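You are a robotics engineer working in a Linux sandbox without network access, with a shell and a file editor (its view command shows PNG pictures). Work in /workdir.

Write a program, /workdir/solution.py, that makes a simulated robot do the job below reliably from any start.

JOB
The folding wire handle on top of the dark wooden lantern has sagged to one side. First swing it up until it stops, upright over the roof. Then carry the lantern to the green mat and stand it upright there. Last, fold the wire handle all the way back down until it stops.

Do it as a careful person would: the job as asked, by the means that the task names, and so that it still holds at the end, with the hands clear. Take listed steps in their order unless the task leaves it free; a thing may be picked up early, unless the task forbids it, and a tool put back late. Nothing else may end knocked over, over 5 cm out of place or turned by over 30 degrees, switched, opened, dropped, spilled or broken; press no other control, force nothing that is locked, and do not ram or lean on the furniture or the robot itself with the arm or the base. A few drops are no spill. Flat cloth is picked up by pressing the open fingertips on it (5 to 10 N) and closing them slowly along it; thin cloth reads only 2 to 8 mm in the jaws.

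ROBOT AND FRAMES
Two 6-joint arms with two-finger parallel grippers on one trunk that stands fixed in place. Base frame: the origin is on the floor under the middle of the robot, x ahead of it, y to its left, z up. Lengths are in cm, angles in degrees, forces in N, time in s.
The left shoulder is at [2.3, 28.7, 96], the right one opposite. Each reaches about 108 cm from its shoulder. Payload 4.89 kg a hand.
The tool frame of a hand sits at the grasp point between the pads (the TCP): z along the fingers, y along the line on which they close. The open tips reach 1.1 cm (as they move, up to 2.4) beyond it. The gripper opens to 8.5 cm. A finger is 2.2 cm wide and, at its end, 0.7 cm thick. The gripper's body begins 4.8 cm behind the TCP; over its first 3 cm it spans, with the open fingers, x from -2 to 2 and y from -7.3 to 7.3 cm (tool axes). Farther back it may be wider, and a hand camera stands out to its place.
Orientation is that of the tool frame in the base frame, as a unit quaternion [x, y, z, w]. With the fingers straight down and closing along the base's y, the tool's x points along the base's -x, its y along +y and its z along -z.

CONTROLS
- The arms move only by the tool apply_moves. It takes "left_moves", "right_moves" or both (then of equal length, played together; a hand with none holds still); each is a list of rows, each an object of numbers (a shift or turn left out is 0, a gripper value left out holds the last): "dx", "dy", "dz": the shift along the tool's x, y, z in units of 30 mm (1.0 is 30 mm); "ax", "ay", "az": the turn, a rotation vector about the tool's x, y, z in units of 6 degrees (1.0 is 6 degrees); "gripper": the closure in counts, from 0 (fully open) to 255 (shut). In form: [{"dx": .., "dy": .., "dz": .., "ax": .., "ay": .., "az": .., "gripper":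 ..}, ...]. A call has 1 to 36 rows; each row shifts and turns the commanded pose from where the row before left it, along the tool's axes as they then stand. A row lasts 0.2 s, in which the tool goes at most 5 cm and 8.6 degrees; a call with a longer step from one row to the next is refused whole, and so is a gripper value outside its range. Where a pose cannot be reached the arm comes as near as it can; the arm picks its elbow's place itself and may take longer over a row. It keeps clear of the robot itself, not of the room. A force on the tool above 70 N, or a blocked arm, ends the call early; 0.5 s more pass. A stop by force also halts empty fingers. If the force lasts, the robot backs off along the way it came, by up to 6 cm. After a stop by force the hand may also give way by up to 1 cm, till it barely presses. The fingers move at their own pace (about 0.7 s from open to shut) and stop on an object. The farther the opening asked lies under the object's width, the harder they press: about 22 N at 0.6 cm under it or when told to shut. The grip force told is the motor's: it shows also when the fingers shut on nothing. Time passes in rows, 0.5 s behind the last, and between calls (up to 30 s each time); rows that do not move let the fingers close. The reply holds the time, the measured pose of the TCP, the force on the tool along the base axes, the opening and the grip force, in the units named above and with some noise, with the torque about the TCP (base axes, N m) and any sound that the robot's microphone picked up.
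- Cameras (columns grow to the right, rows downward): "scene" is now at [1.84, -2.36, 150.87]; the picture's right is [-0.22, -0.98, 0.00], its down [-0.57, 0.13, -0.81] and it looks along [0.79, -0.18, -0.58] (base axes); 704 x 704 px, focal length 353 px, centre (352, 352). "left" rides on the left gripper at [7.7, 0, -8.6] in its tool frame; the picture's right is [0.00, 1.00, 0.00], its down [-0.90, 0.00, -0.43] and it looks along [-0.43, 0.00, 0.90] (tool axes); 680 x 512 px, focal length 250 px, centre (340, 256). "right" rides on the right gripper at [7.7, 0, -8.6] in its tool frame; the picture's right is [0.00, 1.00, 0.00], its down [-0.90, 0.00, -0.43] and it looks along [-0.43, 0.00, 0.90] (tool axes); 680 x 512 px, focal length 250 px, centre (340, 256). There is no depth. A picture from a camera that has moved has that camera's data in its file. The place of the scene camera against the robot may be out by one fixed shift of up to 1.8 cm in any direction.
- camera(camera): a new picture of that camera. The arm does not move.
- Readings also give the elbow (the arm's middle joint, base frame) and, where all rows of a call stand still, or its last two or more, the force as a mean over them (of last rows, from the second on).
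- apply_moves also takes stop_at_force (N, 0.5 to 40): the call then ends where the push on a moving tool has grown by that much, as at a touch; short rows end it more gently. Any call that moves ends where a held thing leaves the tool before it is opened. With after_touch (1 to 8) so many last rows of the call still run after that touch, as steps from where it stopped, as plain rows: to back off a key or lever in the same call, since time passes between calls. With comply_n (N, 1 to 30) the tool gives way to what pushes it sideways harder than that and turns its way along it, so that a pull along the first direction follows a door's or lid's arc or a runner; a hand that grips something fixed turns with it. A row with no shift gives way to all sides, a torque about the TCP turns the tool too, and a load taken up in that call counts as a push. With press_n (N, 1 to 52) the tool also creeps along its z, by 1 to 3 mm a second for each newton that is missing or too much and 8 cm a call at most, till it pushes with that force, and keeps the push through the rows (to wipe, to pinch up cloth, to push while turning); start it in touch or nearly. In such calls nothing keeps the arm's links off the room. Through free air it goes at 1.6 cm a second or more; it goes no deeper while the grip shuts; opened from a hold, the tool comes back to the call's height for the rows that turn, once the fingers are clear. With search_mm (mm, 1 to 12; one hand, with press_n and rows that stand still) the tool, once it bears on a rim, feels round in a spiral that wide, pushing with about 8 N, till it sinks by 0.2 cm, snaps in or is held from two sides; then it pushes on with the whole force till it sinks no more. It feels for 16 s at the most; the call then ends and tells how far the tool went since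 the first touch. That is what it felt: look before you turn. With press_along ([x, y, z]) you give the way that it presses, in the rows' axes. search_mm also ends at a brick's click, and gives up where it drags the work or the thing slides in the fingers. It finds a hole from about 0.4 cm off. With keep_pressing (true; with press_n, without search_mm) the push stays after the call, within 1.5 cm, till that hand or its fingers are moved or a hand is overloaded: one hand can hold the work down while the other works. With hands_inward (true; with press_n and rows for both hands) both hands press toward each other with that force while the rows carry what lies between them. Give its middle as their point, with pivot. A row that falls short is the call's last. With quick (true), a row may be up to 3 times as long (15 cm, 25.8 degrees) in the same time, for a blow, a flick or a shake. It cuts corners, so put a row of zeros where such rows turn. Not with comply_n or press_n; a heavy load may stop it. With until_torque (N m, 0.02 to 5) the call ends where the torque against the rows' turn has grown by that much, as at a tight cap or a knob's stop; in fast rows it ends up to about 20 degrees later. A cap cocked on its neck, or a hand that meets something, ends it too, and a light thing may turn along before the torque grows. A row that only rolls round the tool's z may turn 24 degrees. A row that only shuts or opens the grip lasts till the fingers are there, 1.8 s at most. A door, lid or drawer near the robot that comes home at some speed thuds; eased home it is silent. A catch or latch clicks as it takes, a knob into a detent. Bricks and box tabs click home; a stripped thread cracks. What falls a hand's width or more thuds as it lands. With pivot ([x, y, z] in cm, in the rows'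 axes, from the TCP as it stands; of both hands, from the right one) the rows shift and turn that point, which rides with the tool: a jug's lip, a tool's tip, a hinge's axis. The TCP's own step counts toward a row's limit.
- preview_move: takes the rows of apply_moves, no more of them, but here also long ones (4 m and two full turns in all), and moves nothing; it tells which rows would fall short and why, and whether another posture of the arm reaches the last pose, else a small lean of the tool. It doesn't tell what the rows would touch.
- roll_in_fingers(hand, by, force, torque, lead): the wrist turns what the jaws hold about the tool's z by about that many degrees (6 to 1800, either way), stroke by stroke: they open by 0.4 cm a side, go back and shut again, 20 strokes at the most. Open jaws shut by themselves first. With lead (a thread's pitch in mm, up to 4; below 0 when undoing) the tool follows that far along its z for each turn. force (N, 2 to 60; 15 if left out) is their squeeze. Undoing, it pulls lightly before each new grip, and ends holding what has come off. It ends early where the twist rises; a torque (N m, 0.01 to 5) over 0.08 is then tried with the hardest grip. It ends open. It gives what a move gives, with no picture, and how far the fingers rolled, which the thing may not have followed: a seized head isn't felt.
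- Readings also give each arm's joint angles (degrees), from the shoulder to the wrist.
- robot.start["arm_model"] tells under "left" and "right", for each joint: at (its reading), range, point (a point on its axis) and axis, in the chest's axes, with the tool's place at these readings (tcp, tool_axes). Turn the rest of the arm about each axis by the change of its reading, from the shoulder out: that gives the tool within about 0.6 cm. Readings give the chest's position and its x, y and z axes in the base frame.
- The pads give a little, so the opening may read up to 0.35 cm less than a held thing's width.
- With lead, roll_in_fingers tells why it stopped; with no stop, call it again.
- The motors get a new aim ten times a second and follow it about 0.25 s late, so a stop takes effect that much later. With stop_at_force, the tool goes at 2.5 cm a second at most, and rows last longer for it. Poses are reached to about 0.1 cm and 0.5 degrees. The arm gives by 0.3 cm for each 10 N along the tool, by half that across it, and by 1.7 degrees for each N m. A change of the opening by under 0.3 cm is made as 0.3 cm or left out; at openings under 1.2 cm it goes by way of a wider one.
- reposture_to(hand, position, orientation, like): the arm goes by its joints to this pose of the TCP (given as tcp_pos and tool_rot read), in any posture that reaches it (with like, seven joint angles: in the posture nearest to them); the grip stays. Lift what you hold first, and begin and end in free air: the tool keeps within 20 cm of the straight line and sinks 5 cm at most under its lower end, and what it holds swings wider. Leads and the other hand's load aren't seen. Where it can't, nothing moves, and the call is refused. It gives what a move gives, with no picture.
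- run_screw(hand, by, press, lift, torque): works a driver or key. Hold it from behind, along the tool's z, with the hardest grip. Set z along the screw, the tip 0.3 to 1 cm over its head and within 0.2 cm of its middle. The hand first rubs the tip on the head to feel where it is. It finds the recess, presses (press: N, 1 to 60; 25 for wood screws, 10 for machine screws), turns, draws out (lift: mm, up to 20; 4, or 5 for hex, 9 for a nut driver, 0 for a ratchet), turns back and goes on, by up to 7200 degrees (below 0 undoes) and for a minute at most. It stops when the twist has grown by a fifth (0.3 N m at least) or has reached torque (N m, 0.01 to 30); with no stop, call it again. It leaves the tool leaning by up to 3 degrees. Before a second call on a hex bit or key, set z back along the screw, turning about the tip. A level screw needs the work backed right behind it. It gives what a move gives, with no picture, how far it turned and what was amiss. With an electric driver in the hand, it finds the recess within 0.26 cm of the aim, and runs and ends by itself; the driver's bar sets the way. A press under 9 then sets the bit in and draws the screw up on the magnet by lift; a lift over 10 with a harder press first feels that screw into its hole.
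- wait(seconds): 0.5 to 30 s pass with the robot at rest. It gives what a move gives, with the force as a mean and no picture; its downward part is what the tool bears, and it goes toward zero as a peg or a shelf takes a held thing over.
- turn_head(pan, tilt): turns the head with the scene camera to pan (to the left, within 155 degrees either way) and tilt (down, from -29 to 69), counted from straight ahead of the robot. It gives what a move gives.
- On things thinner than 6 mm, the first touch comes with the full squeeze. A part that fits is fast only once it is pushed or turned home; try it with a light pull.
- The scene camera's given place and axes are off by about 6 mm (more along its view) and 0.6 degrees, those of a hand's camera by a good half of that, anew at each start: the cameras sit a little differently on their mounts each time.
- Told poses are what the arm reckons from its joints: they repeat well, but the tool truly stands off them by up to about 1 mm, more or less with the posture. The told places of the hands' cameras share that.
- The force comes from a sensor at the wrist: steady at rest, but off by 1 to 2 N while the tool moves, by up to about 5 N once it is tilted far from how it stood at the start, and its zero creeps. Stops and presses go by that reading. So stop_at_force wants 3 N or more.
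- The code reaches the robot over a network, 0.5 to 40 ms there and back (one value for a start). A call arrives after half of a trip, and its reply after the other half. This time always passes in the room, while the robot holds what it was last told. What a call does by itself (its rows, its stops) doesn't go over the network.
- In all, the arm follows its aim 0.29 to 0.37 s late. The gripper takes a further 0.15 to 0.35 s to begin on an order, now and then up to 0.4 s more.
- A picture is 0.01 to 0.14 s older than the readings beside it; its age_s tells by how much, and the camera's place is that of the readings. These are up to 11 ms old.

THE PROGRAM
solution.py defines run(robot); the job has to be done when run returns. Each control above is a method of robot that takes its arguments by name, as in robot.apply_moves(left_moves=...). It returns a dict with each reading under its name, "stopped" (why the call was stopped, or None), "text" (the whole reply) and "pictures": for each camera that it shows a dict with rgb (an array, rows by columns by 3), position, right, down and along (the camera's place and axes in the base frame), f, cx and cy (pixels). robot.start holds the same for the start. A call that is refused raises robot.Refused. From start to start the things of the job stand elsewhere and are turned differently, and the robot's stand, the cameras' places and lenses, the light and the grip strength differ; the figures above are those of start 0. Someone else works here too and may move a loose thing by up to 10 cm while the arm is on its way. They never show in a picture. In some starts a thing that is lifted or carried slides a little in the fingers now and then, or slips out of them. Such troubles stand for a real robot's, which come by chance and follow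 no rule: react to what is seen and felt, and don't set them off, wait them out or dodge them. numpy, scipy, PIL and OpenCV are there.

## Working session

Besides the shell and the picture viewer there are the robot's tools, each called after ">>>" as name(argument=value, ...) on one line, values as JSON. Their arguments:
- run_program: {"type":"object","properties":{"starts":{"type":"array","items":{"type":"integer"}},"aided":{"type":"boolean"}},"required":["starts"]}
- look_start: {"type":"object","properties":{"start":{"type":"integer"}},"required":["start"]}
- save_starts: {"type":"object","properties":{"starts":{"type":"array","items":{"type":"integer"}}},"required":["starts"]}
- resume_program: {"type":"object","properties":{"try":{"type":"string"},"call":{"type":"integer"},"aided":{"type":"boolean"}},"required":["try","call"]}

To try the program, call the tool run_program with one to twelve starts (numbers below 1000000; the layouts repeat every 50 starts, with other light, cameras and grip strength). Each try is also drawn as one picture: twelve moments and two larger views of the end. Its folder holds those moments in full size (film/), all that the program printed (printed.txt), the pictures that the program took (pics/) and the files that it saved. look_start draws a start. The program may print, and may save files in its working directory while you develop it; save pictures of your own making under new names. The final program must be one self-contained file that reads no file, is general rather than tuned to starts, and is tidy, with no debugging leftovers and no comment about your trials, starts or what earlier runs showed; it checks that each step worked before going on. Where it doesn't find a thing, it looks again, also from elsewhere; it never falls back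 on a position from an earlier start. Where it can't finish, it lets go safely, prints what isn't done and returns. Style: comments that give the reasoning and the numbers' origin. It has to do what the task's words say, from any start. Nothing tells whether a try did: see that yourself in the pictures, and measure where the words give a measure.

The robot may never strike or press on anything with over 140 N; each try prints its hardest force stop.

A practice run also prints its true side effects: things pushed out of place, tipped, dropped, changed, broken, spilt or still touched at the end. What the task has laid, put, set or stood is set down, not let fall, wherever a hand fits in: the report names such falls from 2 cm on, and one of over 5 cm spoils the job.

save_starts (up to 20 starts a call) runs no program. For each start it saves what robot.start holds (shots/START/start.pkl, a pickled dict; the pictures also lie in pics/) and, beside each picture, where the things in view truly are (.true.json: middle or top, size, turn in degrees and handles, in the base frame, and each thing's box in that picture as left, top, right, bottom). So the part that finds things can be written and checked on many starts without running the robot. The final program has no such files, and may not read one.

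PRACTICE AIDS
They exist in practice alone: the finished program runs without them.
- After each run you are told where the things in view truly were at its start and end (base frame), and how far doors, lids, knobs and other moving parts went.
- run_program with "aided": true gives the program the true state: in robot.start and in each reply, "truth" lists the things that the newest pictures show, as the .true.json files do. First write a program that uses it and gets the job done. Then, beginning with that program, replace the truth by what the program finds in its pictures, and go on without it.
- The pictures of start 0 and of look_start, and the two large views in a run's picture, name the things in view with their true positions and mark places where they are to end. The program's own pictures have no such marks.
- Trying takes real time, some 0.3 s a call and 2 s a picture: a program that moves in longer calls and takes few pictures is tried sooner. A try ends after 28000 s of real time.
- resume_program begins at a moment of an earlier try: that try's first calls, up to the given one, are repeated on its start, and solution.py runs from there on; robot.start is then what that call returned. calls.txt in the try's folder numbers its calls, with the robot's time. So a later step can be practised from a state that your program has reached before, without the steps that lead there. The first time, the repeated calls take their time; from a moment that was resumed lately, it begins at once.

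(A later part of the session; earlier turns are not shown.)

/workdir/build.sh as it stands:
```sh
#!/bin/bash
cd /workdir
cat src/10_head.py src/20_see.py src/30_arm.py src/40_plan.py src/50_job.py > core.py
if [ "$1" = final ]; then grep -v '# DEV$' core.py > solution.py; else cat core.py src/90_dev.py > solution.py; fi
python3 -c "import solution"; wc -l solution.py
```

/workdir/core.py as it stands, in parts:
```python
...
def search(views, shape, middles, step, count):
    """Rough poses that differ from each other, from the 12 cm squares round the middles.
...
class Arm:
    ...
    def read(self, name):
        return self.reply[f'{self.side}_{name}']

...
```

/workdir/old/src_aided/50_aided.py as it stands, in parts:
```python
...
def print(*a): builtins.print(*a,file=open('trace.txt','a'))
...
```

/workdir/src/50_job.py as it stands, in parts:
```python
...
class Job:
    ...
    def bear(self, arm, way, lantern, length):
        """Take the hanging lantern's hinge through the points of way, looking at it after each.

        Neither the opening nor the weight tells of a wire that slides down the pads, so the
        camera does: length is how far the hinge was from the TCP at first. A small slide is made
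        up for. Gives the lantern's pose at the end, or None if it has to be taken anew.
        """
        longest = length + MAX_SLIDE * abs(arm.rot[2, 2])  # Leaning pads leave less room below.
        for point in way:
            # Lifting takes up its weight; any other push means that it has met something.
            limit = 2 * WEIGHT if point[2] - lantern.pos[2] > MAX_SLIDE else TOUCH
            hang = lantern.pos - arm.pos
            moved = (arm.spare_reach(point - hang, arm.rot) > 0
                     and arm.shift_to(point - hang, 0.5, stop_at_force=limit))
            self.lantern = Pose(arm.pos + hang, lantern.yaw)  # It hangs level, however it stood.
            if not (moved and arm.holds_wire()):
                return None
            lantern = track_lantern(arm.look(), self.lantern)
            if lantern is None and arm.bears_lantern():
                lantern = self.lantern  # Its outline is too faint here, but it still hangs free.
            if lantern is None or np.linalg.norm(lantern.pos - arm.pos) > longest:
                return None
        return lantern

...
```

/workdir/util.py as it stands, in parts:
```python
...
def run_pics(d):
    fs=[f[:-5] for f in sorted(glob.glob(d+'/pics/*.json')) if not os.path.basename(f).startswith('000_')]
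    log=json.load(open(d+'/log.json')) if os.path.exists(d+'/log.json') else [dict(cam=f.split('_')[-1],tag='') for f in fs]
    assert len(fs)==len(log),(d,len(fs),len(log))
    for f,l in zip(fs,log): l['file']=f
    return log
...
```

```bash
cd /workdir && cut -c1-230 runs/018_start165/trace.txt | tail -42
```

```text
159 take_handle (True, 0.48) | [76.1, -7.6, 93.6] yaw -167 a -17.2 tilt 4 mat [78.0, -25.0, 75.3] candle 4
160 feel (array([-0.53, -0.26,  0.7 ]), 0.48) | [76.1, -7.6, 93.6] yaw -167 a -17.2 tilt 4 mat [78.0, -25.0, 75.3] candle 4
164 feel (array([ 0.27, -0.2 ,  2.93]), 0.44) | [76.1, -7.6, 93.6] yaw -167 a -8.5 tilt 4 mat [78.0, -25.0, 75.3] candle 4
171 let_go  | [76.2, -7.7, 93.6] yaw -166 a 0.7 tilt 4 mat [78.0, -25.0, 75.3] candle 4
183 fit_lantern ('[76.1  -7.75 93.55] yaw -165.6 a 2.0 TILT', array([0.81, 0.62, 0.66], dtype=float32)) | [76.2, -7.7, 93.6] yaw -166 a 0.7 tilt 4 mat [78.0, -25.0, 75.6] candle 4
183 fit_mat ('[ 77.96 -25.25  75.6 ] yaw 90.0 a 0.0', 0.76) | [76.2, -7.7, 93.6] yaw -166 a 0.7 tilt 4 mat [78.0, -25.0, 75.6] candle 4
183 plan_carry ('right', 10.0, 0.0, 180.0, 0.42354141937096523, array([ 77.96, -25.25,  95.6 ])) | [76.2, -7.7, 93.6] yaw -166 a 0.7 tilt 4 mat [78.0, -25.0, 75.6] candle 4
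192 track_lantern ('[76.   -7.65 93.7 ] yaw -165.9 a 2.0 TILT', 0.76, True) | [76.2, -7.7, 93.6] yaw -166 a 0.7 tilt 4 mat [78.0, -25.0, 75.3] candle 4
197 feel (array([0.28, 1.05, 0.5 ]), 2.96) | [76.2, -7.7, 93.6] yaw -166 a 0.7 tilt 4 mat [78.0, -25.0, 75.3] candle 4
199 take_handle (True, 0.36) | [76.2, -7.7, 93.6] yaw -166 a 2.6 tilt 4 mat [78.0, -25.0, 75.3] candle 4
199 track_lantern ('[76.1  -7.65 93.65] yaw -165.3 a 2.0 TILT', 0.82, True) | [76.2, -7.7, 93.6] yaw -166 a 2.6 tilt 4 mat [78.0, -25.0, 75.3] candle 4
201 track_lantern ('[76.54 -7.52 95.53] yaw -164.7 a 0.0', 0.7, True) | [76.7, -7.5, 95.5] yaw -165 a 4.5 tilt 4 mat [78.0, -25.0, 75.3] candle 4
204 track_lantern ('[ 76.44 -11.19  95.58] yaw -164.7 a 0.0', 0.73, True) | [76.6, -11.2, 95.5] yaw -165 a 4.6 tilt 3 mat [78.0, -25.0, 75.3] candle 3
207 track_lantern ('[ 76.84 -14.76  95.69] yaw -165.0 a 0.0', 0.71, True) | [77.0, -14.8, 95.6] yaw -165 a 4.7 tilt 3 mat [78.0, -25.0, 75.3] candle 3
210 track_lantern ('[ 77.23 -18.13  95.56] yaw -164.4 a 0.0', 0.8, True) | [77.3, -18.2, 95.6] yaw -165 a 4.7 tilt 3 mat [78.0, -25.0, 75.3] candle 3
212 track_lantern ('[ 77.57 -21.78  95.8 ] yaw -165.0 a 0.0', 0.73, True) | [77.7, -21.9, 95.6] yaw -165 a 4.8 tilt 3 mat [78.0, -25.0, 75.3] candle 3
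215 track_lantern ('[ 77.9  -25.29  95.51] yaw -164.7 a 0.0', 0.73, True) | [78.0, -25.3, 95.4] yaw -165 a 4.8 tilt 3 mat [78.0, -25.0, 75.3] candle 3
215 bear (True, 0.32) | [78.0, -25.3, 95.4] yaw -165 a 4.8 tilt 3 mat [78.0, -25.0, 75.3] candle 3
215 fit_mat ('[ 77.73 -23.88  75.6 ] yaw 91.8 a 0.0', 0.74) | [78.0, -25.3, 95.4] yaw -165 a 4.8 tilt 3 mat [78.0, -25.0, 75.3] candle 3
217 feel (array([ 0.54,  0.27, -6.12]), 0.32) | [78.0, -25.3, 95.4] yaw -165 a 4.8 tilt 3 mat [78.0, -25.0, 75.3] candle 3
   STOP stopped in row 10 (right hand): the force on the tool changed by as much as was asked; the commanded | [78.0, -25.4, 94.1] yaw -165 a 4.2 tilt 3 mat [78.0, -25.0, 75.3] candle 3
221 feel (array([-0.35, -0.52, -4.87]), 0.32) | [78.0, -25.4, 94.1] yaw -165 a 4.2 tilt 3 mat [78.0, -25.0, 75.3] candle 3
223 feel (array([ 0.18, -1.3 , -0.39]), 0.32) | [78.0, -25.3, 94.1] yaw -165 a 4.5 tilt 3 mat [78.0, -25.0, 75.3] candle 3
230 let_go  | [78.1, -26.5, 93.7] yaw -164 a 5.2 tilt 0 mat [78.0, -25.0, 75.3] candle 0
237 fit_lantern ('[ 78.1  -26.59  93.65] yaw -163.5 a 6.0', array([0.83, 0.68, 0.76], dtype=float32)) | [78.1, -26.5, 93.7] yaw -164 a 5.2 tilt 0 mat [78.0, -25.0, 75.3] candle 0
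237 fit_mat ('[ 77.83 -25.23  75.6 ] yaw 90.3 a 0.0', 0.96) | [78.1, -26.5, 93.7] yaw -164 a 5.2 tilt 0 mat [78.0, -25.0, 75.3] candle 0
237 plan_swing ('right', -5.0, 30.0, 0.0, 180.0, 0.4961910579315284) | [78.1, -26.5, 93.7] yaw -164 a 5.2 tilt 0 mat [78.0, -25.0, 75.3] candle 0
245 track_lantern ('[ 78.   -26.39  93.85] yaw -163.5 a 6.0', 0.79, True) | [78.1, -26.5, 93.7] yaw -164 a 5.2 tilt 0 mat [78.0, -25.0, 75.3] candle 0
250 feel (array([ 0.36,  0.25, -0.01]), 3.0) | [78.1, -26.5, 93.7] yaw -164 a 5.2 tilt 0 mat [78.0, -25.0, 75.3] candle 0
253 take_handle (True, 0.36) | [78.1, -26.5, 93.7] yaw -164 a 6.2 tilt 0 mat [78.0, -25.0, 75.3] candle 0
254 feel (array([0.69, 0.21, 0.07]), 0.36) | [78.1, -26.5, 93.7] yaw -164 a 6.2 tilt 0 mat [78.0, -25.0, 75.3] candle 0
257 feel (array([-0.07, -0.23,  2.19]), 0.4) | [78.1, -26.5, 93.7] yaw -164 a 17.4 tilt 0 mat [78.0, -25.0, 75.3] candle 0
261 feel (array([0.87, 0.67, 1.46]), 0.44) | [78.1, -26.5, 93.7] yaw -164 a 28.4 tilt 0 mat [78.0, -25.0, 75.3] candle 0
264 feel (array([ 0.63, -0.39,  0.72]), 0.48) | [78.1, -26.5, 93.7] yaw -164 a 39.6 tilt 0 mat [78.0, -25.0, 75.3] candle 0
267 feel (array([-0.07,  1.63,  1.33]), 0.52) | [78.2, -26.5, 93.8] yaw -164 a 50.7 tilt 0 mat [78.0, -25.0, 75.3] candle 0
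270 feel (array([-1.43,  0.89,  1.8 ]), 0.52) | [78.2, -26.5, 93.7] yaw -164 a 61.1 tilt 0 mat [78.0, -25.0, 75.3] candle 0
274 feel (array([-0.6 ,  0.42,  0.9 ]), 0.56) | [78.2, -26.7, 93.8] yaw -165 a 72.7 tilt 0 mat [78.0, -25.0, 75.3] candle 0
277 feel (array([0.43, 0.2 , 0.87]), 0.56) | [78.1, -26.6, 93.7] yaw -165 a 83.4 tilt 0 mat [78.0, -25.0, 75.3] candle 0
285 let_go  | [78.2, -26.6, 93.7] yaw -165 a 88.0 tilt 0 mat [78.0, -25.0, 75.3] candle 0
292 fit_lantern ('[ 78.15 -26.64  93.6 ] yaw -164.1 a 88.0', array([0.75, 0.69, 0.68], dtype=float32)) | [78.2, -26.6, 93.7] yaw -165 a 88.0 tilt 0 mat [78.0, -25.0, 75.3] candle 0
292 fit_mat ('[ 77.87 -25.19  75.6 ] yaw 90.3 a 0.0', 0.95) | [78.2, -26.6, 93.7] yaw -165 a 88.0 tilt 0 mat [78.0, -25.0, 75.3] candle 0
END 298.5
```

```bash
cd /workdir && cut -c1-200 runs/018_start206/trace.txt | awk '$1>=180 && $1<=200 || $1>=255 && $1<=278 || $1>=323 && $1<=344'; cat > t25.py <<'E'
import glob,re,json,numpy as np,os
from util import run_pics
for d in sorted(glob.glob('runs/01[0-378]*')+glob.glob('runs/00[89]*')):
    if not os.path.exists(d+'/trace.txt'): continue
    L=open(d+'/trace.txt').read().split('\n')
    plans=[re.search(r"plan_carry \('(\w+)', (\S+), (\S+), (\S+),",l).groups() for l in L if 'plan_carry' in l]
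    try: P=run_pics(d)
    except AssertionError: continue
    groups=[]; prev=None
    for l in P:
        if l['cam']=='scene': continue
        pos,rot,w=l['arms'][l['cam']]
        if w<1.5:
            h=l['truth']['lantern handle']; loc=(np.array(h['handles'][0])-pos)@np.array(rot)
            if not prev: groups.append([])
            ax=np.array(h['axis']); z=np.array(rot)[:,2]
            groups[-1].append((loc,w,np.degrees(np.arcsin(np.array(rot)[2,1])),np.degrees(np.arcsin(z@ax)))); prev=True
        else: prev=False
    for g in groups:
        print(d[5:].ljust(13),'lean %3.0f skew %3.0f'%(g[0][2],g[0][3]),'x %.1f'%g[0][0][0],' '.join('%.1f'%x[0][2] for x in g))
E
python3 t25.py
```

```text
180 track_lantern ('[83.14 -4.79 93.7 ] yaw -119.1 a 0.0 TILT', 0.59, True) | [83.1, -5.0, 93.5] yaw -119 a -1.9 tilt 2 mat [83.0, -25.0, 75.3] candle 2
185 feel (array([1.82, 1.72, 0.7 ]), 3.0) | [83.1, -5.0, 93.5] yaw -119 a -1.9 tilt 2 mat [83.0, -25.0, 75.3] candle 2
187 take_handle (True, 0.4) | [83.2, -5.0, 93.5] yaw -119 a -2.8 tilt 2 mat [83.0, -25.0, 75.3] candle 2
187 track_lantern ('[83.14 -4.79 93.6 ] yaw -119.4 a 0.0 TILT', 0.64, True) | [83.2, -5.0, 93.5] yaw -119 a -2.8 tilt 2 mat [83.0, -25.0, 75.3] candle 2
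189 track_lantern ('[84.21 -3.71 93.64] yaw -119.7 a 0.0', 0.57, True) | [84.2, -3.8, 93.5] yaw -120 a 2.2 tilt 2 mat [83.0, -25.0, 75.3] candle 2
189 bear (False, 0.4) | [84.2, -3.8, 93.5] yaw -120 a 2.2 tilt 2 mat [83.0, -25.0, 75.3] candle 2
191 feel (array([-0.24, -0.37, -5.64]), 0.4) | [84.4, -3.3, 93.5] yaw -120 a 4.4 tilt 2 mat [83.0, -25.0, 75.3] candle 2
194 feel (array([-0.51, -0.87,  0.11]), 0.4) | [84.4, -3.3, 93.5] yaw -120 a 4.9 tilt 2 mat [83.0, -25.0, 75.3] candle 2
199 let_go  | [84.4, -3.3, 93.5] yaw -120 a 4.9 tilt 2 mat [83.0, -25.0, 75.3] candle 2
255 track_lantern ('[84.36 -3.16 93.65] yaw -120.0 a 0.0 TILT', 0.62, True) | [84.4, -3.3, 93.5] yaw -120 a -2.2 tilt 2 mat [83.0, -25.0, 75.3] candle 2
260 feel (array([-0.43, -0.57,  0.1 ]), 3.0) | [84.4, -3.3, 93.5] yaw -120 a -2.2 tilt 2 mat [83.0, -25.0, 75.3] candle 2
263 take_handle (True, 0.43) | [84.4, -3.3, 93.5] yaw -120 a -2.6 tilt 2 mat [83.0, -25.0, 75.3] candle 2
263 track_lantern ('[84.36 -3.16 93.5 ] yaw -120.3 a 0.0 TILT', 0.64, True) | [84.4, -3.3, 93.5] yaw -120 a -2.6 tilt 2 mat [83.0, -25.0, 75.3] candle 2
266 track_lantern ('[85.62 -0.99 93.68] yaw -120.0 a 0.0', 0.58, True) | [85.7, -1.1, 93.6] yaw -120 a 5.1 tilt 1 mat [83.0, -25.1, 75.3] candle 2
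266 bear (False, 0.4) | [85.7, -1.1, 93.6] yaw -120 a 5.1 tilt 1 mat [83.0, -25.1, 75.3] candle 2
267 feel (array([ 0.22,  0.3 , -6.92]), 0.4) | [85.7, -1.1, 93.5] yaw -120 a 5.1 tilt 1 mat [83.0, -25.1, 75.3] candle 2
270 feel (array([ 0.53, -1.33,  0.06]), 0.43) | [85.6, -1.3, 93.2] yaw -120 a 3.3 tilt 0 mat [83.0, -25.1, 75.3] candle 2
277 let_go  | [85.6, -1.3, 93.1] yaw -120 a 3.3 tilt 0 mat [83.0, -25.1, 75.6] candle 2
323 track_lantern ('[85.52 -1.14 93.35] yaw -120.6 a -1.0', 0.62, True) | [85.6, -1.3, 93.1] yaw -120 a -1.2 tilt 0 mat [83.0, -25.1, 75.3] candle 0
328 feel (array([ 0.4 , -0.74,  0.38]), 3.04) | [85.6, -1.3, 93.1] yaw -120 a -1.2 tilt 0 mat [83.0, -25.1, 75.3] candle 0
330 take_handle (True, 0.43) | [85.6, -1.3, 93.1] yaw -120 a -2.3 tilt 0 mat [83.0, -25.1, 75.3] candle 0
330 track_lantern ('[85.57 -1.14 93.3 ] yaw -120.0 a -1.0', 0.71, True) | [85.6, -1.3, 93.1] yaw -120 a -2.3 tilt 0 mat [83.0, -25.1, 75.3] candle 0
333 track_lantern ('[86.48  0.7  94.9 ] yaw -119.1 a 0.0', 0.68, True) | [86.5, 0.6, 94.8] yaw -119 a 8.2 tilt 1 mat [83.0, -25.1, 75.3] candle 0
336 bear (False, 0.48) | [84.8, -1.9, 93.5] yaw -118 a 16.3 tilt 3 mat [83.0, -25.1, 75.3] candle 0
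337 feel (array([-0.23,  0.71, -0.2 ]), 0.0) | [84.8, -1.9, 93.5] yaw -118 a 16.3 tilt 3 mat [83.0, -25.1, 75.3] candle 0
343 let_go  | [84.8, -1.9, 93.5] yaw -118 a 20.4 tilt 3 mat [83.0, -25.1, 75.3] candle 0
008_start10   lean  20 skew   0 x -0.0 -0.5 -0.5 -0.6 -0.5 -0.5 -0.5 -0.5 -0.6 -0.5 -0.2 -0.2
008_start12   lean  30 skew  15 x -0.0 -0.0 0.4 0.4 0.4 0.4 0.8 0.7 0.8 0.8 0.7
008_start12   lean  20 skew   5 x -0.1 -0.2 -0.1 -0.1 -0.2 -0.1 -0.1 -0.1 -0.1 -0.1 -0.2 -0.1 -0.1
008_start2    lean   0 skew -20 x 0.1 -0.0 -0.1 -0.0 -0.1 -0.0 -0.1 0.0 -0.0 -0.1 -0.1
008_start3    lean -30 skew  31 x 0.1 -0.3 -0.3 -0.3 -0.2 -0.3 -0.3 -0.2 -0.3 -0.2 -0.2 -0.3 -0.2 -0.2 -0.3 -0.3 -0.3 -0.3 -0.2 -0.2
009_start50   lean  15 skew  15 x 0.1 -0.3 -0.3 -0.3 -0.3 -0.4 -0.3 -0.4 -0.4 -0.4
009_start51   lean -30 skew -15 x -0.1 -0.3 -0.3 -0.4 -0.4 -0.3 -0.4 -0.3 0.3
009_start51   lean  10 skew -20 x -0.1 -0.2 -0.2 -0.3
009_start51   lean  10 skew -20 x -0.1 -0.3 -0.3 -0.3 -0.3 -0.4 -0.3 -0.3 -0.3 -0.3
009_start54   lean -45 skew  10 x -0.1 -0.4 -0.5 -0.5 -0.4 -0.5 -0.5 -0.5 -0.5 -0.4 -0.5 -0.4 -0.5 -0.4 -0.4 -0.4
009_start55   lean -20 skew -10 x 0.0 -0.3 -0.3 -0.3 -0.2 -0.3 -0.3 -0.4 -0.3 -0.3 -0.3 -0.3
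009_start56   lean  45 skew  15 x -0.1 -0.3 -0.3 -0.2 -0.1 -0.1 0.8 0.9 0.8 0.8 0.9 0.8 0.8 0.8 0.8
009_start57   lean  -0 skew  25 x -0.2 -0.2 -0.3 -0.3 -0.3 -0.3 -0.2 -0.3 -0.2 -0.3 -0.3 -0.3 -0.3
009_start58   lean   0 skew -35 x -0.0 -0.3 -0.3 -0.3 -0.3 -0.3 -0.3 -0.3 -0.3 -0.3 -0.3 -0.4 -0.3 -0.3
009_start59   lean -10 skew  20 x 0.3 -0.5 -0.6 -0.6 -0.6 -0.5 -0.5 -0.6 -0.6 -0.6 -0.5 -0.5
009_start61   lean -30 skew -15 x -0.1 -0.3 -0.3 -0.3 -0.3 -0.3 -0.3 -0.4 -0.3 -0.3 -0.3 -0.4 -0.4 -0.4 -0.4 -0.4
009_start64   lean  25 skew  -5 x -0.1 -0.7 -0.7 -0.6 -0.6 -0.7 -0.6 -0.7 -0.6 -0.6 -0.6 -0.7 -0.7
009_start66   lean -14 skew  -5 x -0.0 -0.3 -0.3 -0.4 -0.3 -0.3 0.1 0.0 0.0 0.1 0.0
009_start69   lean  25 skew  16 x 0.3 -0.0 -0.2 -0.1 -0.1 -0.1 -0.1 -0.1 -0.2 -0.0 -0.2 -0.2 -0.0
010_start105  lean -20 skew -10 x 0.0 -0.1 -0.2 -0.2 -0.2 -0.2 -0.2 -0.2
010_start105  lean  10 skew -11 x -0.3 -0.1 0.0 0.0 0.4 0.3 0.4 0.4 0.4
010_start107  lean   0 skew  25 x 0.1 -0.1 -0.0 -0.1 -0.1
010_start107  lean  20 skew   5 x 0.0 -0.0 1.4
010_start107  lean  25 skew  -0 x 0.1 0.0 0.0 -0.0 0.3 0.3 0.3 0.3 0.3 0.3 0.3
010_start109  lean  -5 skew  20 x -0.3 -0.2 -0.2 -0.3 -0.3 -0.2 -0.2 -0.2 -0.3 -0.3 -0.2
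010_start52   lean   5 skew -20 x 0.2 -0.2 -0.2 -0.2 -0.2 -0.2 -0.1 -0.2 -0.2 0.1 0.1
010_start53   lean -35 skew  31 x 0.1 -0.2 -0.2 -0.2 -0.2 -0.2 -0.2 -0.2 -0.0 0.0 -0.0 0.0 0.0 0.1 -0.0 0.0 0.1
010_start53   lean  -5 skew  -0 x -0.1 -0.4 -0.5 -0.5 -0.5 -0.5 -0.4
010_start60   lean -25 skew  15 x 0.1 -0.6 -0.6
010_start60   lean  20 skew  -1 x -0.2 -0.4 -0.5 -0.5 -0.5 -0.5 -0.5 -0.6 -0.4 -0.4 -0.5
010_start63   lean  20 skew  10 x 0.1 -0.4 -0.4 -0.4 -0.4 -0.3 -0.3
010_start63   lean  10 skew   4 x 0.2 -0.3 1.6
010_start63   lean  15 skew   5 x 0.4 -0.5 -0.6 -0.6 -0.6 -0.5 -0.6 -0.6 -0.6
010_start65   lean  35 skew -10 x 0.1 -0.4 -0.4 -0.4 -0.4 -0.4 -0.5 -0.4 -0.4 -0.5 -0.4 -0.4 -0.4 -0.4 -0.3
011_start103  lean -30 skew  31 x 0.1 -0.5 -0.4 -0.5 -0.5 -0.5 -0.4 -0.4 -0.4 -0.4 -0.4 -0.4 -0.4 -0.5 -0.4 -0.4 -0.4 -0.4 -0.4
011_start104  lean -45 skew  12 x 0.3 -0.2 -0.0 -0.0 -0.0 -0.1 -0.0 -0.0 -0.0 -0.1 -0.0 -0.0 -0.0 -0.0 -0.1 0.0 -0.0
011_start106  lean  45 skew  15 x -0.1 -0.5 -0.5 -0.5 -0.5 -0.5 -0.5 -0.5 -0.6 -0.5 -0.5 -0.5 -0.5 -0.6 -0.6
011_start62   lean  25 skew  20 x 0.1 -0.1 -0.1 -0.1 -0.1 -0.0 -0.1 -0.1 -0.1 -0.1 -0.1
011_start62   lean  20 skew   5 x 0.3 -0.1 -0.2 -0.1 -0.1 -0.1 -0.1 -0.1 -0.2 -0.1 -0.2 -0.1 -0.2
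011_start67   lean  -0 skew -25 x 0.2 -0.2 -0.2 -0.2 -0.2 -0.2 -0.2 -0.2 -0.0 0.0 -0.0 0.0 0.0 -0.0 0.0
011_start68   lean -35 skew   5 x 0.3 -0.0
011_start68   lean -35 skew  12 x 0.3 -0.0 -0.1 -0.1 -0.1 -0.1 -0.1 -0.0 -0.1 -0.0
012_start104  lean -45 skew  11 x 0.2 -0.2 -0.2 -0.2 -0.2 -0.2 -0.2 -0.2 -0.3 -0.2 -0.3 -0.3 -0.2 -0.2 -0.3 -0.3 -0.2
012_start108  lean  -0 skew -35 x 0.1 -0.2 -0.2 -0.2 -0.2 -0.2 -0.3 -0.2 -0.3 -0.2 -0.3 -0.3 -0.3 -0.2
012_start114  lean  25 skew -10 x 0.2 -0.2 -0.3 -0.3 -0.3 -0.3 -0.2 -0.3 -0.3 -0.2 -0.3 -0.2 -0.2
012_start116  lean -15 skew  -5 x -0.0 -0.4 -0.4 -0.4 -0.5 -0.5 -0.4 -0.4 -0.5 -0.4 -0.4
012_start67   lean  -0 skew -25 x 0.2 -0.2 -0.3 -0.3 -0.3 -0.3 -0.3 -0.3 -0.3 -0.3 -0.2 -0.3 -0.3 -0.3
012_start68   lean -35 skew   6 x 0.2 0.0 -0.0 0.0 0.1 0.0 -0.0 0.2 0.3 0.3 0.3
013_start100  lean  15 skew  15 x 0.0 -0.2 -0.3 -0.2 -0.2 -0.2 -0.2 -0.2 -0.2 -0.2
013_start101  lean -30 skew -20 x 0.1 -0.3 -0.2 -0.3 -0.3 -0.3 -0.3 -0.3 -0.3 -0.3 -0.3 -0.3 -0.3 -0.3 -0.3 -0.3
013_start103  lean -30 skew  31 x 0.0 -0.4 -0.4 -0.5 -0.4 -0.5 -0.4 -0.4 -0.5 -0.4 -0.4 -0.5 -0.4 -0.5 -0.4 -0.4 -0.4 -0.5 -0.4 -0.5
013_start104  lean -45 skew  11 x 0.1 -0.2 -0.2 -0.1 -0.1 -0.1 -0.2 -0.1 -0.1 -0.1 -0.1 -0.1 -0.1 -0.1 -0.1 -0.1 -0.1
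013_start110  lean  20 skew  -0 x -0.1 -0.2 -0.2 -0.2 -0.3 -0.2 0.2 0.2 0.3 0.2 0.3 0.3
013_start112  lean  25 skew  20 x 0.1 -0.1
013_start112  lean  20 skew  25 x 0.1 -0.1 -0.1 -0.2 -0.1 -0.1 -0.0 -0.1 -0.1 -0.1 -0.1
013_start112  lean  20 skew  10 x 0.2 -0.2 -0.2 -0.2 -0.2 -0.3 -0.2 -0.2 -0.2 -0.3 -0.2 -0.2 -0.3
013_start119  lean  25 skew  15 x 0.2 -0.1 -0.1 -0.2 -0.2 -0.2 -0.2 -0.2 -0.1 -0.1 -0.1 -0.2 -0.1
013_start68   lean -35 skew   6 x 0.3 -0.0 -0.1 -0.1
013_start68   lean  -0 skew  30 x 0.2 -0.2 -0.3 -0.3 -0.3 -0.2 -0.2 -0.3 -0.3 -0.3
017_start150  lean  10 skew  15 x -0.0 -0.2 -0.3 -0.3 -0.2
017_start150  lean   5 skew  15 x -0.2 -0.3 -0.2 -0.2 -0.3 -0.2 -0.3 -0.2 -0.3
017_start156  lean  45 skew  15 x -0.1 -0.5 -0.5 -0.5 -0.5 -0.5 -0.5 -0.5 -0.5 -0.5
017_start156  lean  15 skew   4 x 0.1 -0.2 1.7
017_start156  lean  15 skew   9 x 0.0 -0.5 -0.5 -0.5 -0.5 -0.5 -0.5 -0.4 -0.5
017_start157  lean   0 skew  25 x 0.1 -0.1 -0.2 -0.2 -0.2 -0.2 -0.2 -0.2 -0.2
017_start157  lean  10 skew  -2 x 1.2 0.0 0.1 0.0 0.0 0.0 0.1
017_start159  lean -10 skew  20 x 0.0 -0.2 -0.2 -0.3 -0.2 -0.3
017_start159  lean -15 skew  12 x -0.3 -0.2 -0.2 -0.2 -0.1 -0.2 -0.1 -0.2 -0.2 -0.2
017_start160  lean  20 skew  -0 x 0.0 -0.3 -0.2 -0.2 -0.3 -0.3
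017_start160  lean  15 skew  -8 x 0.6 -0.4 -0.4 -0.3 -0.4 -0.4 -0.4 -0.4 -0.4
017_start163  lean  20 skew  10 x 0.1 -0.1 -0.2 -0.1 -0.2 -0.2 -0.2 -0.1 -0.1 -0.2 -0.1 -0.1
017_start165  lean  35 skew -10 x -0.1 -0.3 -0.3 -0.4 -0.3 -0.3 -0.3 -0.3 -0.3 -0.3 -0.3
017_start167  lean  -0 skew -25 x 0.2 -0.3 -0.3 -0.3 -0.3 -0.3 -0.3 -0.3 1.2
017_start167  lean   0 skew -23 x 0.3 -0.3 -0.3 -0.4 -0.3 -0.4 -0.4 -0.3 -0.3 -0.4
018_start157  lean   0 skew  25 x 0.1 -0.2 -0.2 -0.2 -0.2 -0.2 -0.1 -0.2 -0.2
018_start157  lean   8 skew  -0 x 0.1 -0.3 -0.2 -0.2 -0.3 -0.2 -0.3 -0.2
018_start159  lean -10 skew  20 x 0.2 -0.2 -0.2 -0.3 -0.2 -0.2
018_start159  lean -12 skew  14 x 0.3 -0.4 -0.5 -0.4 -0.5 -0.4 -0.4 -0.5 -0.5
018_start165  lean  35 skew -10 x -0.0 -0.5 -0.4 -0.4 -0.4 -0.4 -0.4 -0.4 -0.4 -0.4 -0.5
018_start165  lean   9 skew  -1 x 0.3 -0.3 -0.4 -0.4 -0.4 -0.3 -0.4 -0.4
018_start200  lean  10 skew  15 x 0.0 -0.2 -0.3 -0.3 -0.2 2.1
018_start200  lean   1 skew  15 x 0.1 -0.2 -0.2 -0.3 -0.3 -0.3 -0.3 -0.3
018_start206  lean  50 skew   9 x -0.1 -0.3 -0.3 -0.3 -0.3 -0.3 0.2 0.2 0.3 0.2
018_start206  lean  12 skew  11 x -0.2 -0.3 1.4
018_start206  lean  17 skew  10 x -0.2 -0.3 1.7
018_start206  lean  20 skew  10 x -0.1 -0.2 0.4
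018_start206  lean  21 skew  10 x 0.1 -0.3 -0.3 -0.2 -0.1 -0.2 0.3 0.3 0.3 0.6
018_start207  lean  -0 skew  25 x -0.0 -0.3 -0.4 -0.3 -0.4 -0.4 -0.3 -0.4 -0.4 0.5
018_start207  lean  10 skew   0 x -0.1 -0.3 -0.3 -0.3 -0.3 -0.2 -0.3
018_start210  lean  20 skew  -0 x 0.2 -0.4 -0.4 -0.4 -0.4 -0.5
018_start210  lean -15 skew  10 x -0.1 -0.4 -0.5 -0.4 -0.5 -0.4 -0.5 -0.5 -0.5
018_start215  lean  35 skew -10 x 0.0 -0.1 2.1
018_start215  lean  40 skew  -5 x 0.0 -0.1 -0.2 -0.1 -0.1 -0.1 0.5 0.5 0.4 0.5 0.5 0.4 0.5 0.5 0.4 0.4
018_start217  lean  -0 skew -25 x 0.2 -0.1 -0.2 -0.2 -0.2 -0.2 -0.2 -0.1 -0.1
018_start217  lean   8 skew -21 x -0.2 0.1 0.1 0.1 0.1 0.1 0.1 0.1 0.1
```

```bash
cd /workdir && sed -i 's/  # It hangs level, however it stood\./  # It hangs about level./' src/50_job.py && ./build.sh final && awk 'length>100' solution.py; grep -n -i -E 'DEV|truth|inject|open\(|pickle|json|\.info|trial|start [0-9]' solution.py; python3 -m pyflakes solution.py 2>&1 | head; sed -n '/^class Job/,/def take_handle/p' solution.py; cp solution.py old/final_v2.py; md5sum solution.py
```

```text
852 solution.py
python3.13: No module named pyflakes
class Job:
    """The job's steps, and what was last seen of the lantern and the mat."""

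    def __init__(self, robot):
        self.robot = robot
        self.arms = [Arm(robot, 'left'), Arm(robot, 'right')]
        self.table_z = TABLE_Z
        self.lantern = self.mat = self.sagged_towards = None
        self.doubted = None  # the lantern's pose that the last approach couldn't confirm

    def other(self, arm):
        return self.arms[1 - self.arms.index(arm)]

    def places(self, last, places_in, height):
        """Where to look for a thing: where it last was, then where the turning head sees it."""
        if last is not None:
            yield np.r_[last.pos[:2], height]
        for pan in (0, 25, -25):
            for arm in self.arms:
                arm.park()
            self.robot.turn_head(pan=pan, tilt=38)  # onto the table, an arm's length ahead
            picture = self.robot.camera(camera='scene')['pictures']['scene']
            yield from places_in(View(picture), height)

    def find(self, name, places, fit):
        """Look closely at one place after another. Gives the thing's pose and the views."""
        for near in places:
            target = np.r_[near[:2], self.table_z + HINGE_HEIGHT]
            arm = self.arms[np.argmin([np.linalg.norm(arm.shoulder - target) for arm in self.arms])]
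            self.other(arm).park()
            for pair in VIEW_PAIRS:
                poses = [plan_view(arm, target, *view) for view in pair]
                views = [arm.look() for pose in poses if pose and arm.travel(*pose, OPEN)]
                found = fit(views, near) if len(views) == len(pair) else None
                if found is not None:
                    return found, views
        raise GiveUp(f'the {name} is not to be seen')

    def observe(self):
        """Find the lantern and the mat anew: either may have been moved."""
        height = self.table_z + HINGE_HEIGHT + MAT_SIZE[2] / 2  # near enough on or off the mat
        places = self.places(self.lantern, lantern_places, height)
        self.lantern, views = self.find('standing lantern', places, fit_lantern)
        if self.mat is None:
            self.table_z = self.lantern.pos[2] - HINGE_HEIGHT
            self.sagged_towards = np.copysign(1, self.lantern.angle) * self.lantern.axes[:, 0]
        mat_z = self.table_z + MAT_SIZE[2]

        def fit(views, _near=None):
            return fit_mat(views, mat_z, self.lantern)

        places = self.places(self.mat, mat_places, mat_z)
        self.mat = fit(views) or self.find('green mat', places, fit)[0]

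    def on_mat(self):
        return np.linalg.norm((self.lantern.pos - self.mat.pos)[:2]) < PLACE_SLACK

    def overhead(self, arm, pos, rot):
        """A place over pos, drawn in till the arm reaches it, from which the hand may travel."""
        pos = np.r_[pos[:2], max(pos[2], self.lantern.pos[2] + HANDLE_LENGTH + BACK_OFF)]
        places = pos + np.arange(25)[:, None] * unit((arm.shoulder - pos) * (1, 1, 0))
        return places[np.argmax([arm.spare_reach(place, rot) > 1 for place in places])]

    def still_there(self, arm):
        """Whether the lantern is where it was seen, by a last look from just above the handle.

        One view may miss a roof that is lit to the table's colour. So it is overruled where
        two fresh views have shown the same pose once more.
        """
        poses = track_lantern(arm.look(), self.lantern), self.doubted
        # The fingers have 1.3 cm of room on either side of the wire.
        there = any(np.linalg.norm(pose.pos - self.lantern.pos) < 1
                    and abs((pose.yaw - self.lantern.yaw + 90) % 180 - 90) < ANGLE_SLACK
                    for pose in poses if pose is not None)
        self.doubted = None if there else self.lantern
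        return there

    def take_handle(self, arm, pos, rot):
7fb6e8a70f2d097c2a3ef6e978aa8f26  solution.py
```

>>> run_program(starts=[32,33,34,35,36,37,38,39,40,41,42,43], aided=false)

```text
start 32: the program ran to its end; ended at 217 s after 118 calls; force stops 0; side effects: none; picture: runs/019_start32/film.png
truly, at the start (base frame, cm): lantern handle middle [83.9, 22.9, 93.4], turned to 88.0 degrees (shut 0.0, open 88.0); wooden lantern middle [89.7, 19.1, 85.6], turned 138.0 degrees; table mat top [78.0, -25.0, 75.6], turned -90.0 degrees
truly, at the end (base frame, cm): lantern handle middle [71.6, -21.2, 94.0], turned to 88.0 degrees (shut 0.0, open 88.0); wooden lantern middle [77.5, -25.0, 86.2], turned 139.0 degrees; table mat top [78.0, -25.0, 75.6], turned -90.0 degrees
truly, parts that move: lantern handle turns from 0 (shut) to 88 (open) degrees: 88 at the start, -0.6 to 88 on the way, 88 at the end; lantern door turns from 0 (shut) to 120 (open) degrees: 19 at the start, 18.8 to 19 on the way, 18.9 at the end; mousse jar lid turns from 0 (shut) to 215 (open) degrees: 196.1 at the start, 196.1 to 196.1 on the way, 196.1 at the end; lighter trigger slides from 0 (shut) to 9 (open) mm: -0 at the start, -0 to -0 on the way, -0 at the end; left table drawer slides from 0 (shut) to 320 (open) mm: 0 at the start, 0 to 0 on the way, 0 at the end

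start 33: the program ran to its end; ended at 214 s after 118 calls; force stops 0; side effects: none; picture: runs/019_start33/film.png
truly, at the start (base frame, cm): lantern handle middle [88.0, 14.6, 93.4], turned to 88.0 degrees (shut 0.0, open 88.0); wooden lantern middle [84.0, 20.3, 85.6], turned -63.0 degrees; table mat top [79.0, -29.6, 75.6], turned 89.0 degrees
truly, at the end (base frame, cm): lantern handle middle [83.7, -35.0, 94.0], turned to 88.0 degrees (shut 0.0, open 88.0); wooden lantern middle [79.5, -29.4, 86.2], turned -61.0 degrees; table mat top [79.0, -29.6, 75.6], turned 89.0 degrees
truly, parts that move: lantern handle turns from 0 (shut) to 88 (open) degrees: 88 at the start, -2.5 to 88 on the way, 88 at the end; lantern door turns from 0 (shut) to 120 (open) degrees: 19 at the start, 18.9 to 19 on the way, 19 at the end; lantern hook turns from 0 (shut) to 175 (open) degrees: 160 at the start, 160 to 160 on the way, 160 at the end; mousse jar lid turns from 0 (shut) to 215 (open) degrees: 196.1 at the start, 196.1 to 196.1 on the way, 196.1 at the end; left table drawer slides from 0 (shut) to 320 (open) mm: 0 at the start, 0 to 0 on the way, 0 at the end; lighter trigger slides from 0 (shut) to 9 (open) mm: -0 at the start, -0 to -0 on the way, -0 at the end; right table drawer slides from 0 (shut) to 320 (open) mm: 0 at the start, 0 to 0 on the way, 0 at the end

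start 34: the program ran to its end; ended at 185 s after 103 calls; force stops 0; side effects: none; picture: runs/019_start34/film.png
truly, at the start (base frame, cm): lantern handle middle [89.3, -6.5, 93.4], turned to 88.0 degrees (shut 0.0, open 88.0); wooden lantern middle [86.0, -0.3, 85.6], turned -70.0 degrees; table mat top [88.0, -25.0, 75.6], turned -90.0 degrees
truly, at the end (base frame, cm): lantern handle middle [91.8, -31.1, 94.0], turned to 88.0 degrees (shut 0.0, open 88.0); wooden lantern middle [88.5, -24.9, 86.2], turned -70.0 degrees; table mat top [88.0, -25.0, 75.6], turned -90.0 degrees
truly, parts that move: lantern handle turns from 0 (shut) to 88 (open) degrees: 88 at the start, -1.8 to 88 on the way, 88 at the end; lantern door turns from 0 (shut) to 120 (open) degrees: 19 at the start, 19 to 19 on the way, 19 at the end; lantern hook turns from 0 (shut) to 175 (open) degrees: 160 at the start, 160 to 160.1 on the way, 160.1 at the end; left table drawer slides from 0 (shut) to 320 (open) mm: 0 at the start, 0 to 0 on the way, 0 at the end; lighter trigger slides from 0 (shut) to 9 (open) mm: -0 at the start, -0 to -0 on the way, -0 at the end; clip jar clasp turns from 0 (shut) to 140 (open) degrees: 0 at the start, 0 to 0 on the way, 0 at the end; mousse jar lid turns from 0 (shut) to 215 (open) degrees: 196.1 at the start, 196.1 to 196.1 on the way, 196.1 at the end

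start 35: the program ran to its end; ended at 203 s after 104 calls; force stops 0; side effects: none; picture: runs/019_start35/film.png
truly, at the start (base frame, cm): lantern handle middle [80.2, 16.0, 93.4], turned to 88.0 degrees (shut 0.0, open 88.0); wooden lantern middle [85.3, 11.2, 85.6], turned 129.0 degrees; table mat top [88.0, -15.0, 75.6], turned -90.0 degrees
truly, at the end (base frame, cm): lantern handle middle [82.4, -10.1, 94.0], turned to 88.0 degrees (shut 0.0, open 88.0); wooden lantern middle [87.5, -14.8, 86.2], turned 129.0 degrees
truly, parts that move: lantern handle turns from 0 (shut) to 88 (open) degrees: 88 at the start, -0.6 to 88 on the way, 88 at the end; lantern door turns from 0 (shut) to 120 (open) degrees: 19 at the start, 19 to 19 on the way, 19 at the end; mousse jar lid turns from 0 (shut) to 215 (open) degrees: 196.1 at the start, 196.1 to 196.1 on the way, 196.1 at the end; mousse jar clasp turns from 0 (shut) to 140 (open) degrees: 139.5 at the start, 139.5 to 139.5 on the way, 139.5 at the end; left table drawer slides from 0 (shut) to 320 (open) mm: 0 at the start, 0 to 0 on the way, 0 at the end; lantern hook turns from 0 (shut) to 175 (open) degrees: 160 at the start, 160 to 160.1 on the way, 160.1 at the end; lighter trigger slides from 0 (shut) to 9 (open) mm: -0 at the start, -0 to -0 on the way, -0 at the end

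start 36: the program ran to its end; ended at 199 s after 108 calls; force stops 0; side effects: none; picture: runs/019_start36/film.png
truly, at the start (base frame, cm): lantern handle middle [87.6, 1.0, 93.4], turned to 88.0 degrees (shut 0.0, open 88.0); wooden lantern middle [89.3, 7.8, 85.6], turned -112.0 degrees; table mat top [85.8, -23.0, 75.6], turned 93.0 degrees
truly, at the end (base frame, cm): lantern handle middle [84.3, -30.0, 94.0], turned to 88.0 degrees (shut 0.0, open 88.0); wooden lantern middle [86.0, -23.2, 86.2], turned -112.0 degrees
truly, parts that move: lantern handle turns from 0 (shut) to 88 (open) degrees: 88 at the start, -1.5 to 88 on the way, 88 at the end; lantern door turns from 0 (shut) to 120 (open) degrees: 19 at the start, 19 to 19.1 on the way, 19.1 at the end; lantern hook turns from 0 (shut) to 175 (open) degrees: 160 at the start, 160 to 160 on the way, 160 at the end; left table drawer slides from 0 (shut) to 320 (open) mm: 0 at the start, 0 to 0 on the way, 0 at the end; lighter trigger slides from 0 (shut) to 9 (open) mm: -0 at the start, -0 to -0 on the way, -0 at the end; mousse jar lid turns from 0 (shut) to 215 (open) degrees: 196.1 at the start, 196.1 to 196.1 on the way, 196.1 at the end; right table drawer slides from 0 (shut) to 320 (open) mm: 0 at the start, 0 to 0 on the way, 0 at the end

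start 37: the program ran to its end; ended at 202 s after 108 calls; force stops 0; side effects: none; picture: runs/019_start37/film.png
truly, at the start (base frame, cm): lantern handle middle [91.1, 10.9, 93.4], turned to 88.0 degrees (shut 0.0, open 88.0); wooden lantern middle [87.2, 5.1, 85.6], turned 48.0 degrees; table mat top [88.0, -25.0, 75.6], turned -90.0 degrees
truly, at the end (base frame, cm): lantern handle middle [92.3, -18.2, 94.0], turned to 88.0 degrees (shut 0.0, open 88.0); wooden lantern middle [88.1, -23.9, 86.2], turned 46.0 degrees; table mat top [88.0, -25.0, 75.6], turned -90.0 degrees
truly, parts that move: lantern handle turns from 0 (shut) to 88 (open) degrees: 88 at the start, -11 to 88 on the way, 88 at the end; lantern door turns from 0 (shut) to 120 (open) degrees: 19 at the start, 18.8 to 19 on the way, 19 at the end; lantern hook turns from 0 (shut) to 175 (open) degrees: 160 at the start, 160 to 160.1 on the way, 160.1 at the end; mousse jar lid turns from 0 (shut) to 215 (open) degrees: 196.1 at the start, 196.1 to 196.1 on the way, 196.1 at the end; lighter trigger slides from 0 (shut) to 9 (open) mm: -0 at the start, -0 to -0 on the way, -0 at the end; mousse jar clasp turns from 0 (shut) to 140 (open) degrees: 139.5 at the start, 139.5 to 139.5 on the way, 139.5 at the end; left table drawer slides from 0 (shut) to 320 (open) mm: 0 at the start, 0 to 0 on the way, 0 at the end

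start 38: the program ran to its end; ended at 278 s after 162 calls; force stops 0; side effects: none; picture: runs/019_start38/film.png
truly, at the start (base frame, cm): lantern handle middle [92.4, 18.7, 93.4], turned to 88.0 degrees (shut 0.0, open 88.0); wooden lantern middle [87.9, 24.1, 85.6], turned -59.0 degrees; table mat top [79.1, -31.2, 75.6], turned 88.0 degrees
truly, at the end (base frame, cm): lantern handle middle [84.3, -36.7, 94.0], turned to 88.0 degrees (shut 0.0, open 88.0); wooden lantern middle [79.9, -31.3, 86.2], turned -59.0 degrees; table mat top [79.1, -31.2, 75.6], turned 88.0 degrees
truly, parts that move: lantern handle turns from 0 (shut) to 88 (open) degrees: 88 at the start, -7 to 88 on the way, 88 at the end; lantern hook turns from 0 (shut) to 175 (open) degrees: 160 at the start, 160 to 160.1 on the way, 160.1 at the end; lantern door turns from 0 (shut) to 120 (open) degrees: 19 at the start, 19 to 19.2 on the way, 19.2 at the end; mousse jar lid turns from 0 (shut) to 215 (open) degrees: 196.1 at the start, 196.1 to 196.1 on the way, 196.1 at the end; lighter trigger slides from 0 (shut) to 9 (open) mm: -0 at the start, -0 to -0 on the way, -0 at the end; left table drawer slides from 0 (shut) to 320 (open) mm: 0 at the start, 0 to 0 on the way, 0 at the end; right table drawer slides from 0 (shut) to 320 (open) mm: 0 at the start, 0 to 0 on the way, 0 at the end

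start 39: the program ran to its end; ended at 199 s after 112 calls; force stops 0; side effects: none; picture: runs/019_start39/film.png
truly, at the start (base frame, cm): lantern handle middle [81.0, 19.7, 93.4], turned to 88.0 degrees (shut 0.0, open 88.0); wooden lantern middle [84.4, 13.6, 85.6], turned 111.0 degrees; table mat top [78.6, -21.0, 75.6], turned 90.0 degrees
truly, at the end (base frame, cm): lantern handle middle [74.6, -14.9, 94.0], turned to 88.0 degrees (shut 0.0, open 88.0); wooden lantern middle [78.3, -20.8, 86.2], turned 114.0 degrees; table mat top [78.6, -21.0, 75.6], turned 90.0 degrees
truly, parts that move: lantern handle turns from 0 (shut) to 88 (open) degrees: 88 at the start, -0 to 88 on the way, 88 at the end; lantern door turns from 0 (shut) to 120 (open) degrees: 19 at the start, 19 to 19.1 on the way, 19.1 at the end; mousse jar lid turns from 0 (shut) to 215 (open) degrees: 196.1 at the start, 196.1 to 196.1 on the way, 196.1 at the end; mousse jar clasp turns from 0 (shut) to 140 (open) degrees: 139.5 at the start, 139.5 to 139.5 on the way, 139.5 at the end; lighter trigger slides from 0 (shut) to 9 (open) mm: -0 at the start, -0 to -0 on the way, -0 at the end; lantern hook turns from 0 (shut) to 175 (open) degrees: 160 at the start, 160 to 160 on the way, 160 at the end; left table drawer slides from 0 (shut) to 320 (open) mm: 0 at the start, 0 to 0 on the way, 0 at the end

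start 40: the program ran to its end; ended at 208 s after 114 calls; force stops 0; side effects: none; picture: runs/019_start40/film.png
truly, at the start (base frame, cm): lantern handle middle [81.8, 14.9, 93.4], turned to 88.0 degrees (shut 0.0, open 88.0); wooden lantern middle [82.4, 21.9, 85.6], turned -103.0 degrees; table mat top [83.0, -25.0, 75.6], turned -90.0 degrees
truly, at the end (base frame, cm): lantern handle middle [83.2, -32.3, 94.0], turned to 88.0 degrees (shut 0.0, open 88.0); wooden lantern middle [83.6, -25.3, 86.2], turned -102.0 degrees; table mat top [83.0, -25.0, 75.6], turned -90.0 degrees
truly, parts that move: lantern handle turns from 0 (shut) to 88 (open) degrees: 88 at the start, 0.6 to 88 on the way, 88 at the end; lantern door turns from 0 (shut) to 120 (open) degrees: 19 at the start, 19 to 19.4 on the way, 19.4 at the end; lantern hook turns from 0 (shut) to 175 (open) degrees: 160 at the start, 160 to 160.1 on the way, 160.1 at the end; mousse jar lid turns from 0 (shut) to 215 (open) degrees: 196.1 at the start, 196.1 to 196.1 on the way, 196.1 at the end; left table drawer slides from 0 (shut) to 320 (open) mm: 0 at the start, 0 to 0 on the way, 0 at the end; right table drawer slides from 0 (shut) to 320 (open) mm: 0 at the start, 0 to 0 on the way, 0 at the end

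start 41: the program ran to its end; ended at 298 s after 161 calls; force stops 0; side effects: none; picture: runs/019_start41/film.png
truly, at the start (base frame, cm): lantern handle middle [78.6, 9.1, 93.4], turned to 88.0 degrees (shut 0.0, open 88.0); wooden lantern middle [81.9, 15.3, 85.6], turned -126.0 degrees; table mat top [83.0, -20.0, 75.6], turned -90.0 degrees
truly, at the end (base frame, cm): lantern handle middle [80.4, -26.5, 94.0], turned to 88.0 degrees (shut 0.0, open 88.0); wooden lantern middle [83.8, -20.4, 86.2], turned -127.0 degrees; table mat top [83.0, -20.0, 75.6], turned -90.0 degrees
truly, parts that move: lantern handle turns from 0 (shut) to 88 (open) degrees: 88 at the start, -7.4 to 88 on the way, 88 at the end; lantern door turns from 0 (shut) to 120 (open) degrees: 19 at the start, 19 to 20.7 on the way, 19.7 at the end; mousse jar lid turns from 0 (shut) to 215 (open) degrees: 196.1 at the start, 196.1 to 196.1 on the way, 196.1 at the end; lantern hook turns from 0 (shut) to 175 (open) degrees: 160 at the start, 160 to 160.1 on the way, 160.1 at the end; left table drawer slides from 0 (shut) to 320 (open) mm: 0 at the start, 0 to 0 on the way, 0 at the end; lighter trigger slides from 0 (shut) to 9 (open) mm: -0 at the start, -0 to -0 on the way, -0 at the end; right table drawer slides from 0 (shut) to 320 (open) mm: 0 at the start, 0 to 0 on the way, 0 at the end

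start 42: the program ran to its end; ended at 203 s after 106 calls; force stops 0; side effects: none; picture: runs/019_start42/film.png
truly, at the start (base frame, cm): lantern handle middle [71.8, 18.9, 93.4], turned to 88.0 degrees (shut 0.0, open 88.0); wooden lantern middle [78.5, 17.1, 85.6], turned 157.0 degrees; table mat top [78.9, -12.9, 75.6], turned -93.0 degrees
truly, at the end (base frame, cm): lantern handle middle [71.8, -12.4, 94.0], turned to 88.0 degrees (shut 0.0, open 88.0); wooden lantern middle [78.6, -14.1, 86.2], turned 158.0 degrees
truly, parts that move: lantern handle turns from 0 (shut) to 88 (open) degrees: 88 at the start, 0.7 to 88 on the way, 88 at the end; lantern door turns from 0 (shut) to 120 (open) degrees: 19 at the start, 18.8 to 19 on the way, 19 at the end; mousse jar lid turns from 0 (shut) to 215 (open) degrees: 196.1 at the start, 196.1 to 196.1 on the way, 196.1 at the end; mousse jar clasp turns from 0 (shut) to 140 (open) degrees: 137.3 at the start, 137.3 to 137.3 on the way, 137.3 at the end; mousse jar clasp turns from 0 (shut) to 140 (open) degrees: 139.5 at the start, 139.5 to 139.5 on the way, 139.5 at the end; mousse jar clasp turns from 0 (shut) to 140 (open) degrees: 137.3 at the start, 137.3 to 139.5 on the way, 139.5 at the end; left table drawer slides from 0 (shut) to 320 (open) mm: 0 at the start, 0 to 0 on the way, 0 at the end; lantern hook turns from 0 (shut) to 175 (open) degrees: 160.1 at the start, 160.1 to 160.1 on the way, 160.1 at the end

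start 43: the program ran to its end; ended at 202 s after 108 calls; force stops 0; side effects: none; picture: runs/019_start43/film.png
truly, at the start (base frame, cm): lantern handle middle [70.8, 22.1, 93.4], turned to 88.0 degrees (shut 0.0, open 88.0); wooden lantern middle [77.8, 22.7, 85.6], turned 177.0 degrees; table mat top [83.0, -15.0, 75.6], turned -90.0 degrees
truly, at the end (base frame, cm): lantern handle middle [76.0, -16.1, 94.0], turned to 88.0 degrees (shut 0.0, open 88.0); wooden lantern middle [83.0, -15.6, 86.2], turned 176.0 degrees
truly, parts that move: lantern handle turns from 0 (shut) to 88 (open) degrees: 88 at the start, 0.2 to 88 on the way, 88 at the end; lantern door turns from 0 (shut) to 120 (open) degrees: 19 at the start, 19 to 19.1 on the way, 19.1 at the end; mousse jar lid turns from 0 (shut) to 215 (open) degrees: 196.1 at the start, 196.1 to 196.1 on the way, 196.1 at the end; mousse jar clasp turns from 0 (shut) to 140 (open) degrees: 139.5 at the start, 139.5 to 139.5 on the way, 139.5 at the end; lighter trigger slides from 0 (shut) to 9 (open) mm: -0 at the start, -0 to -0 on the way, -0 at the end
```

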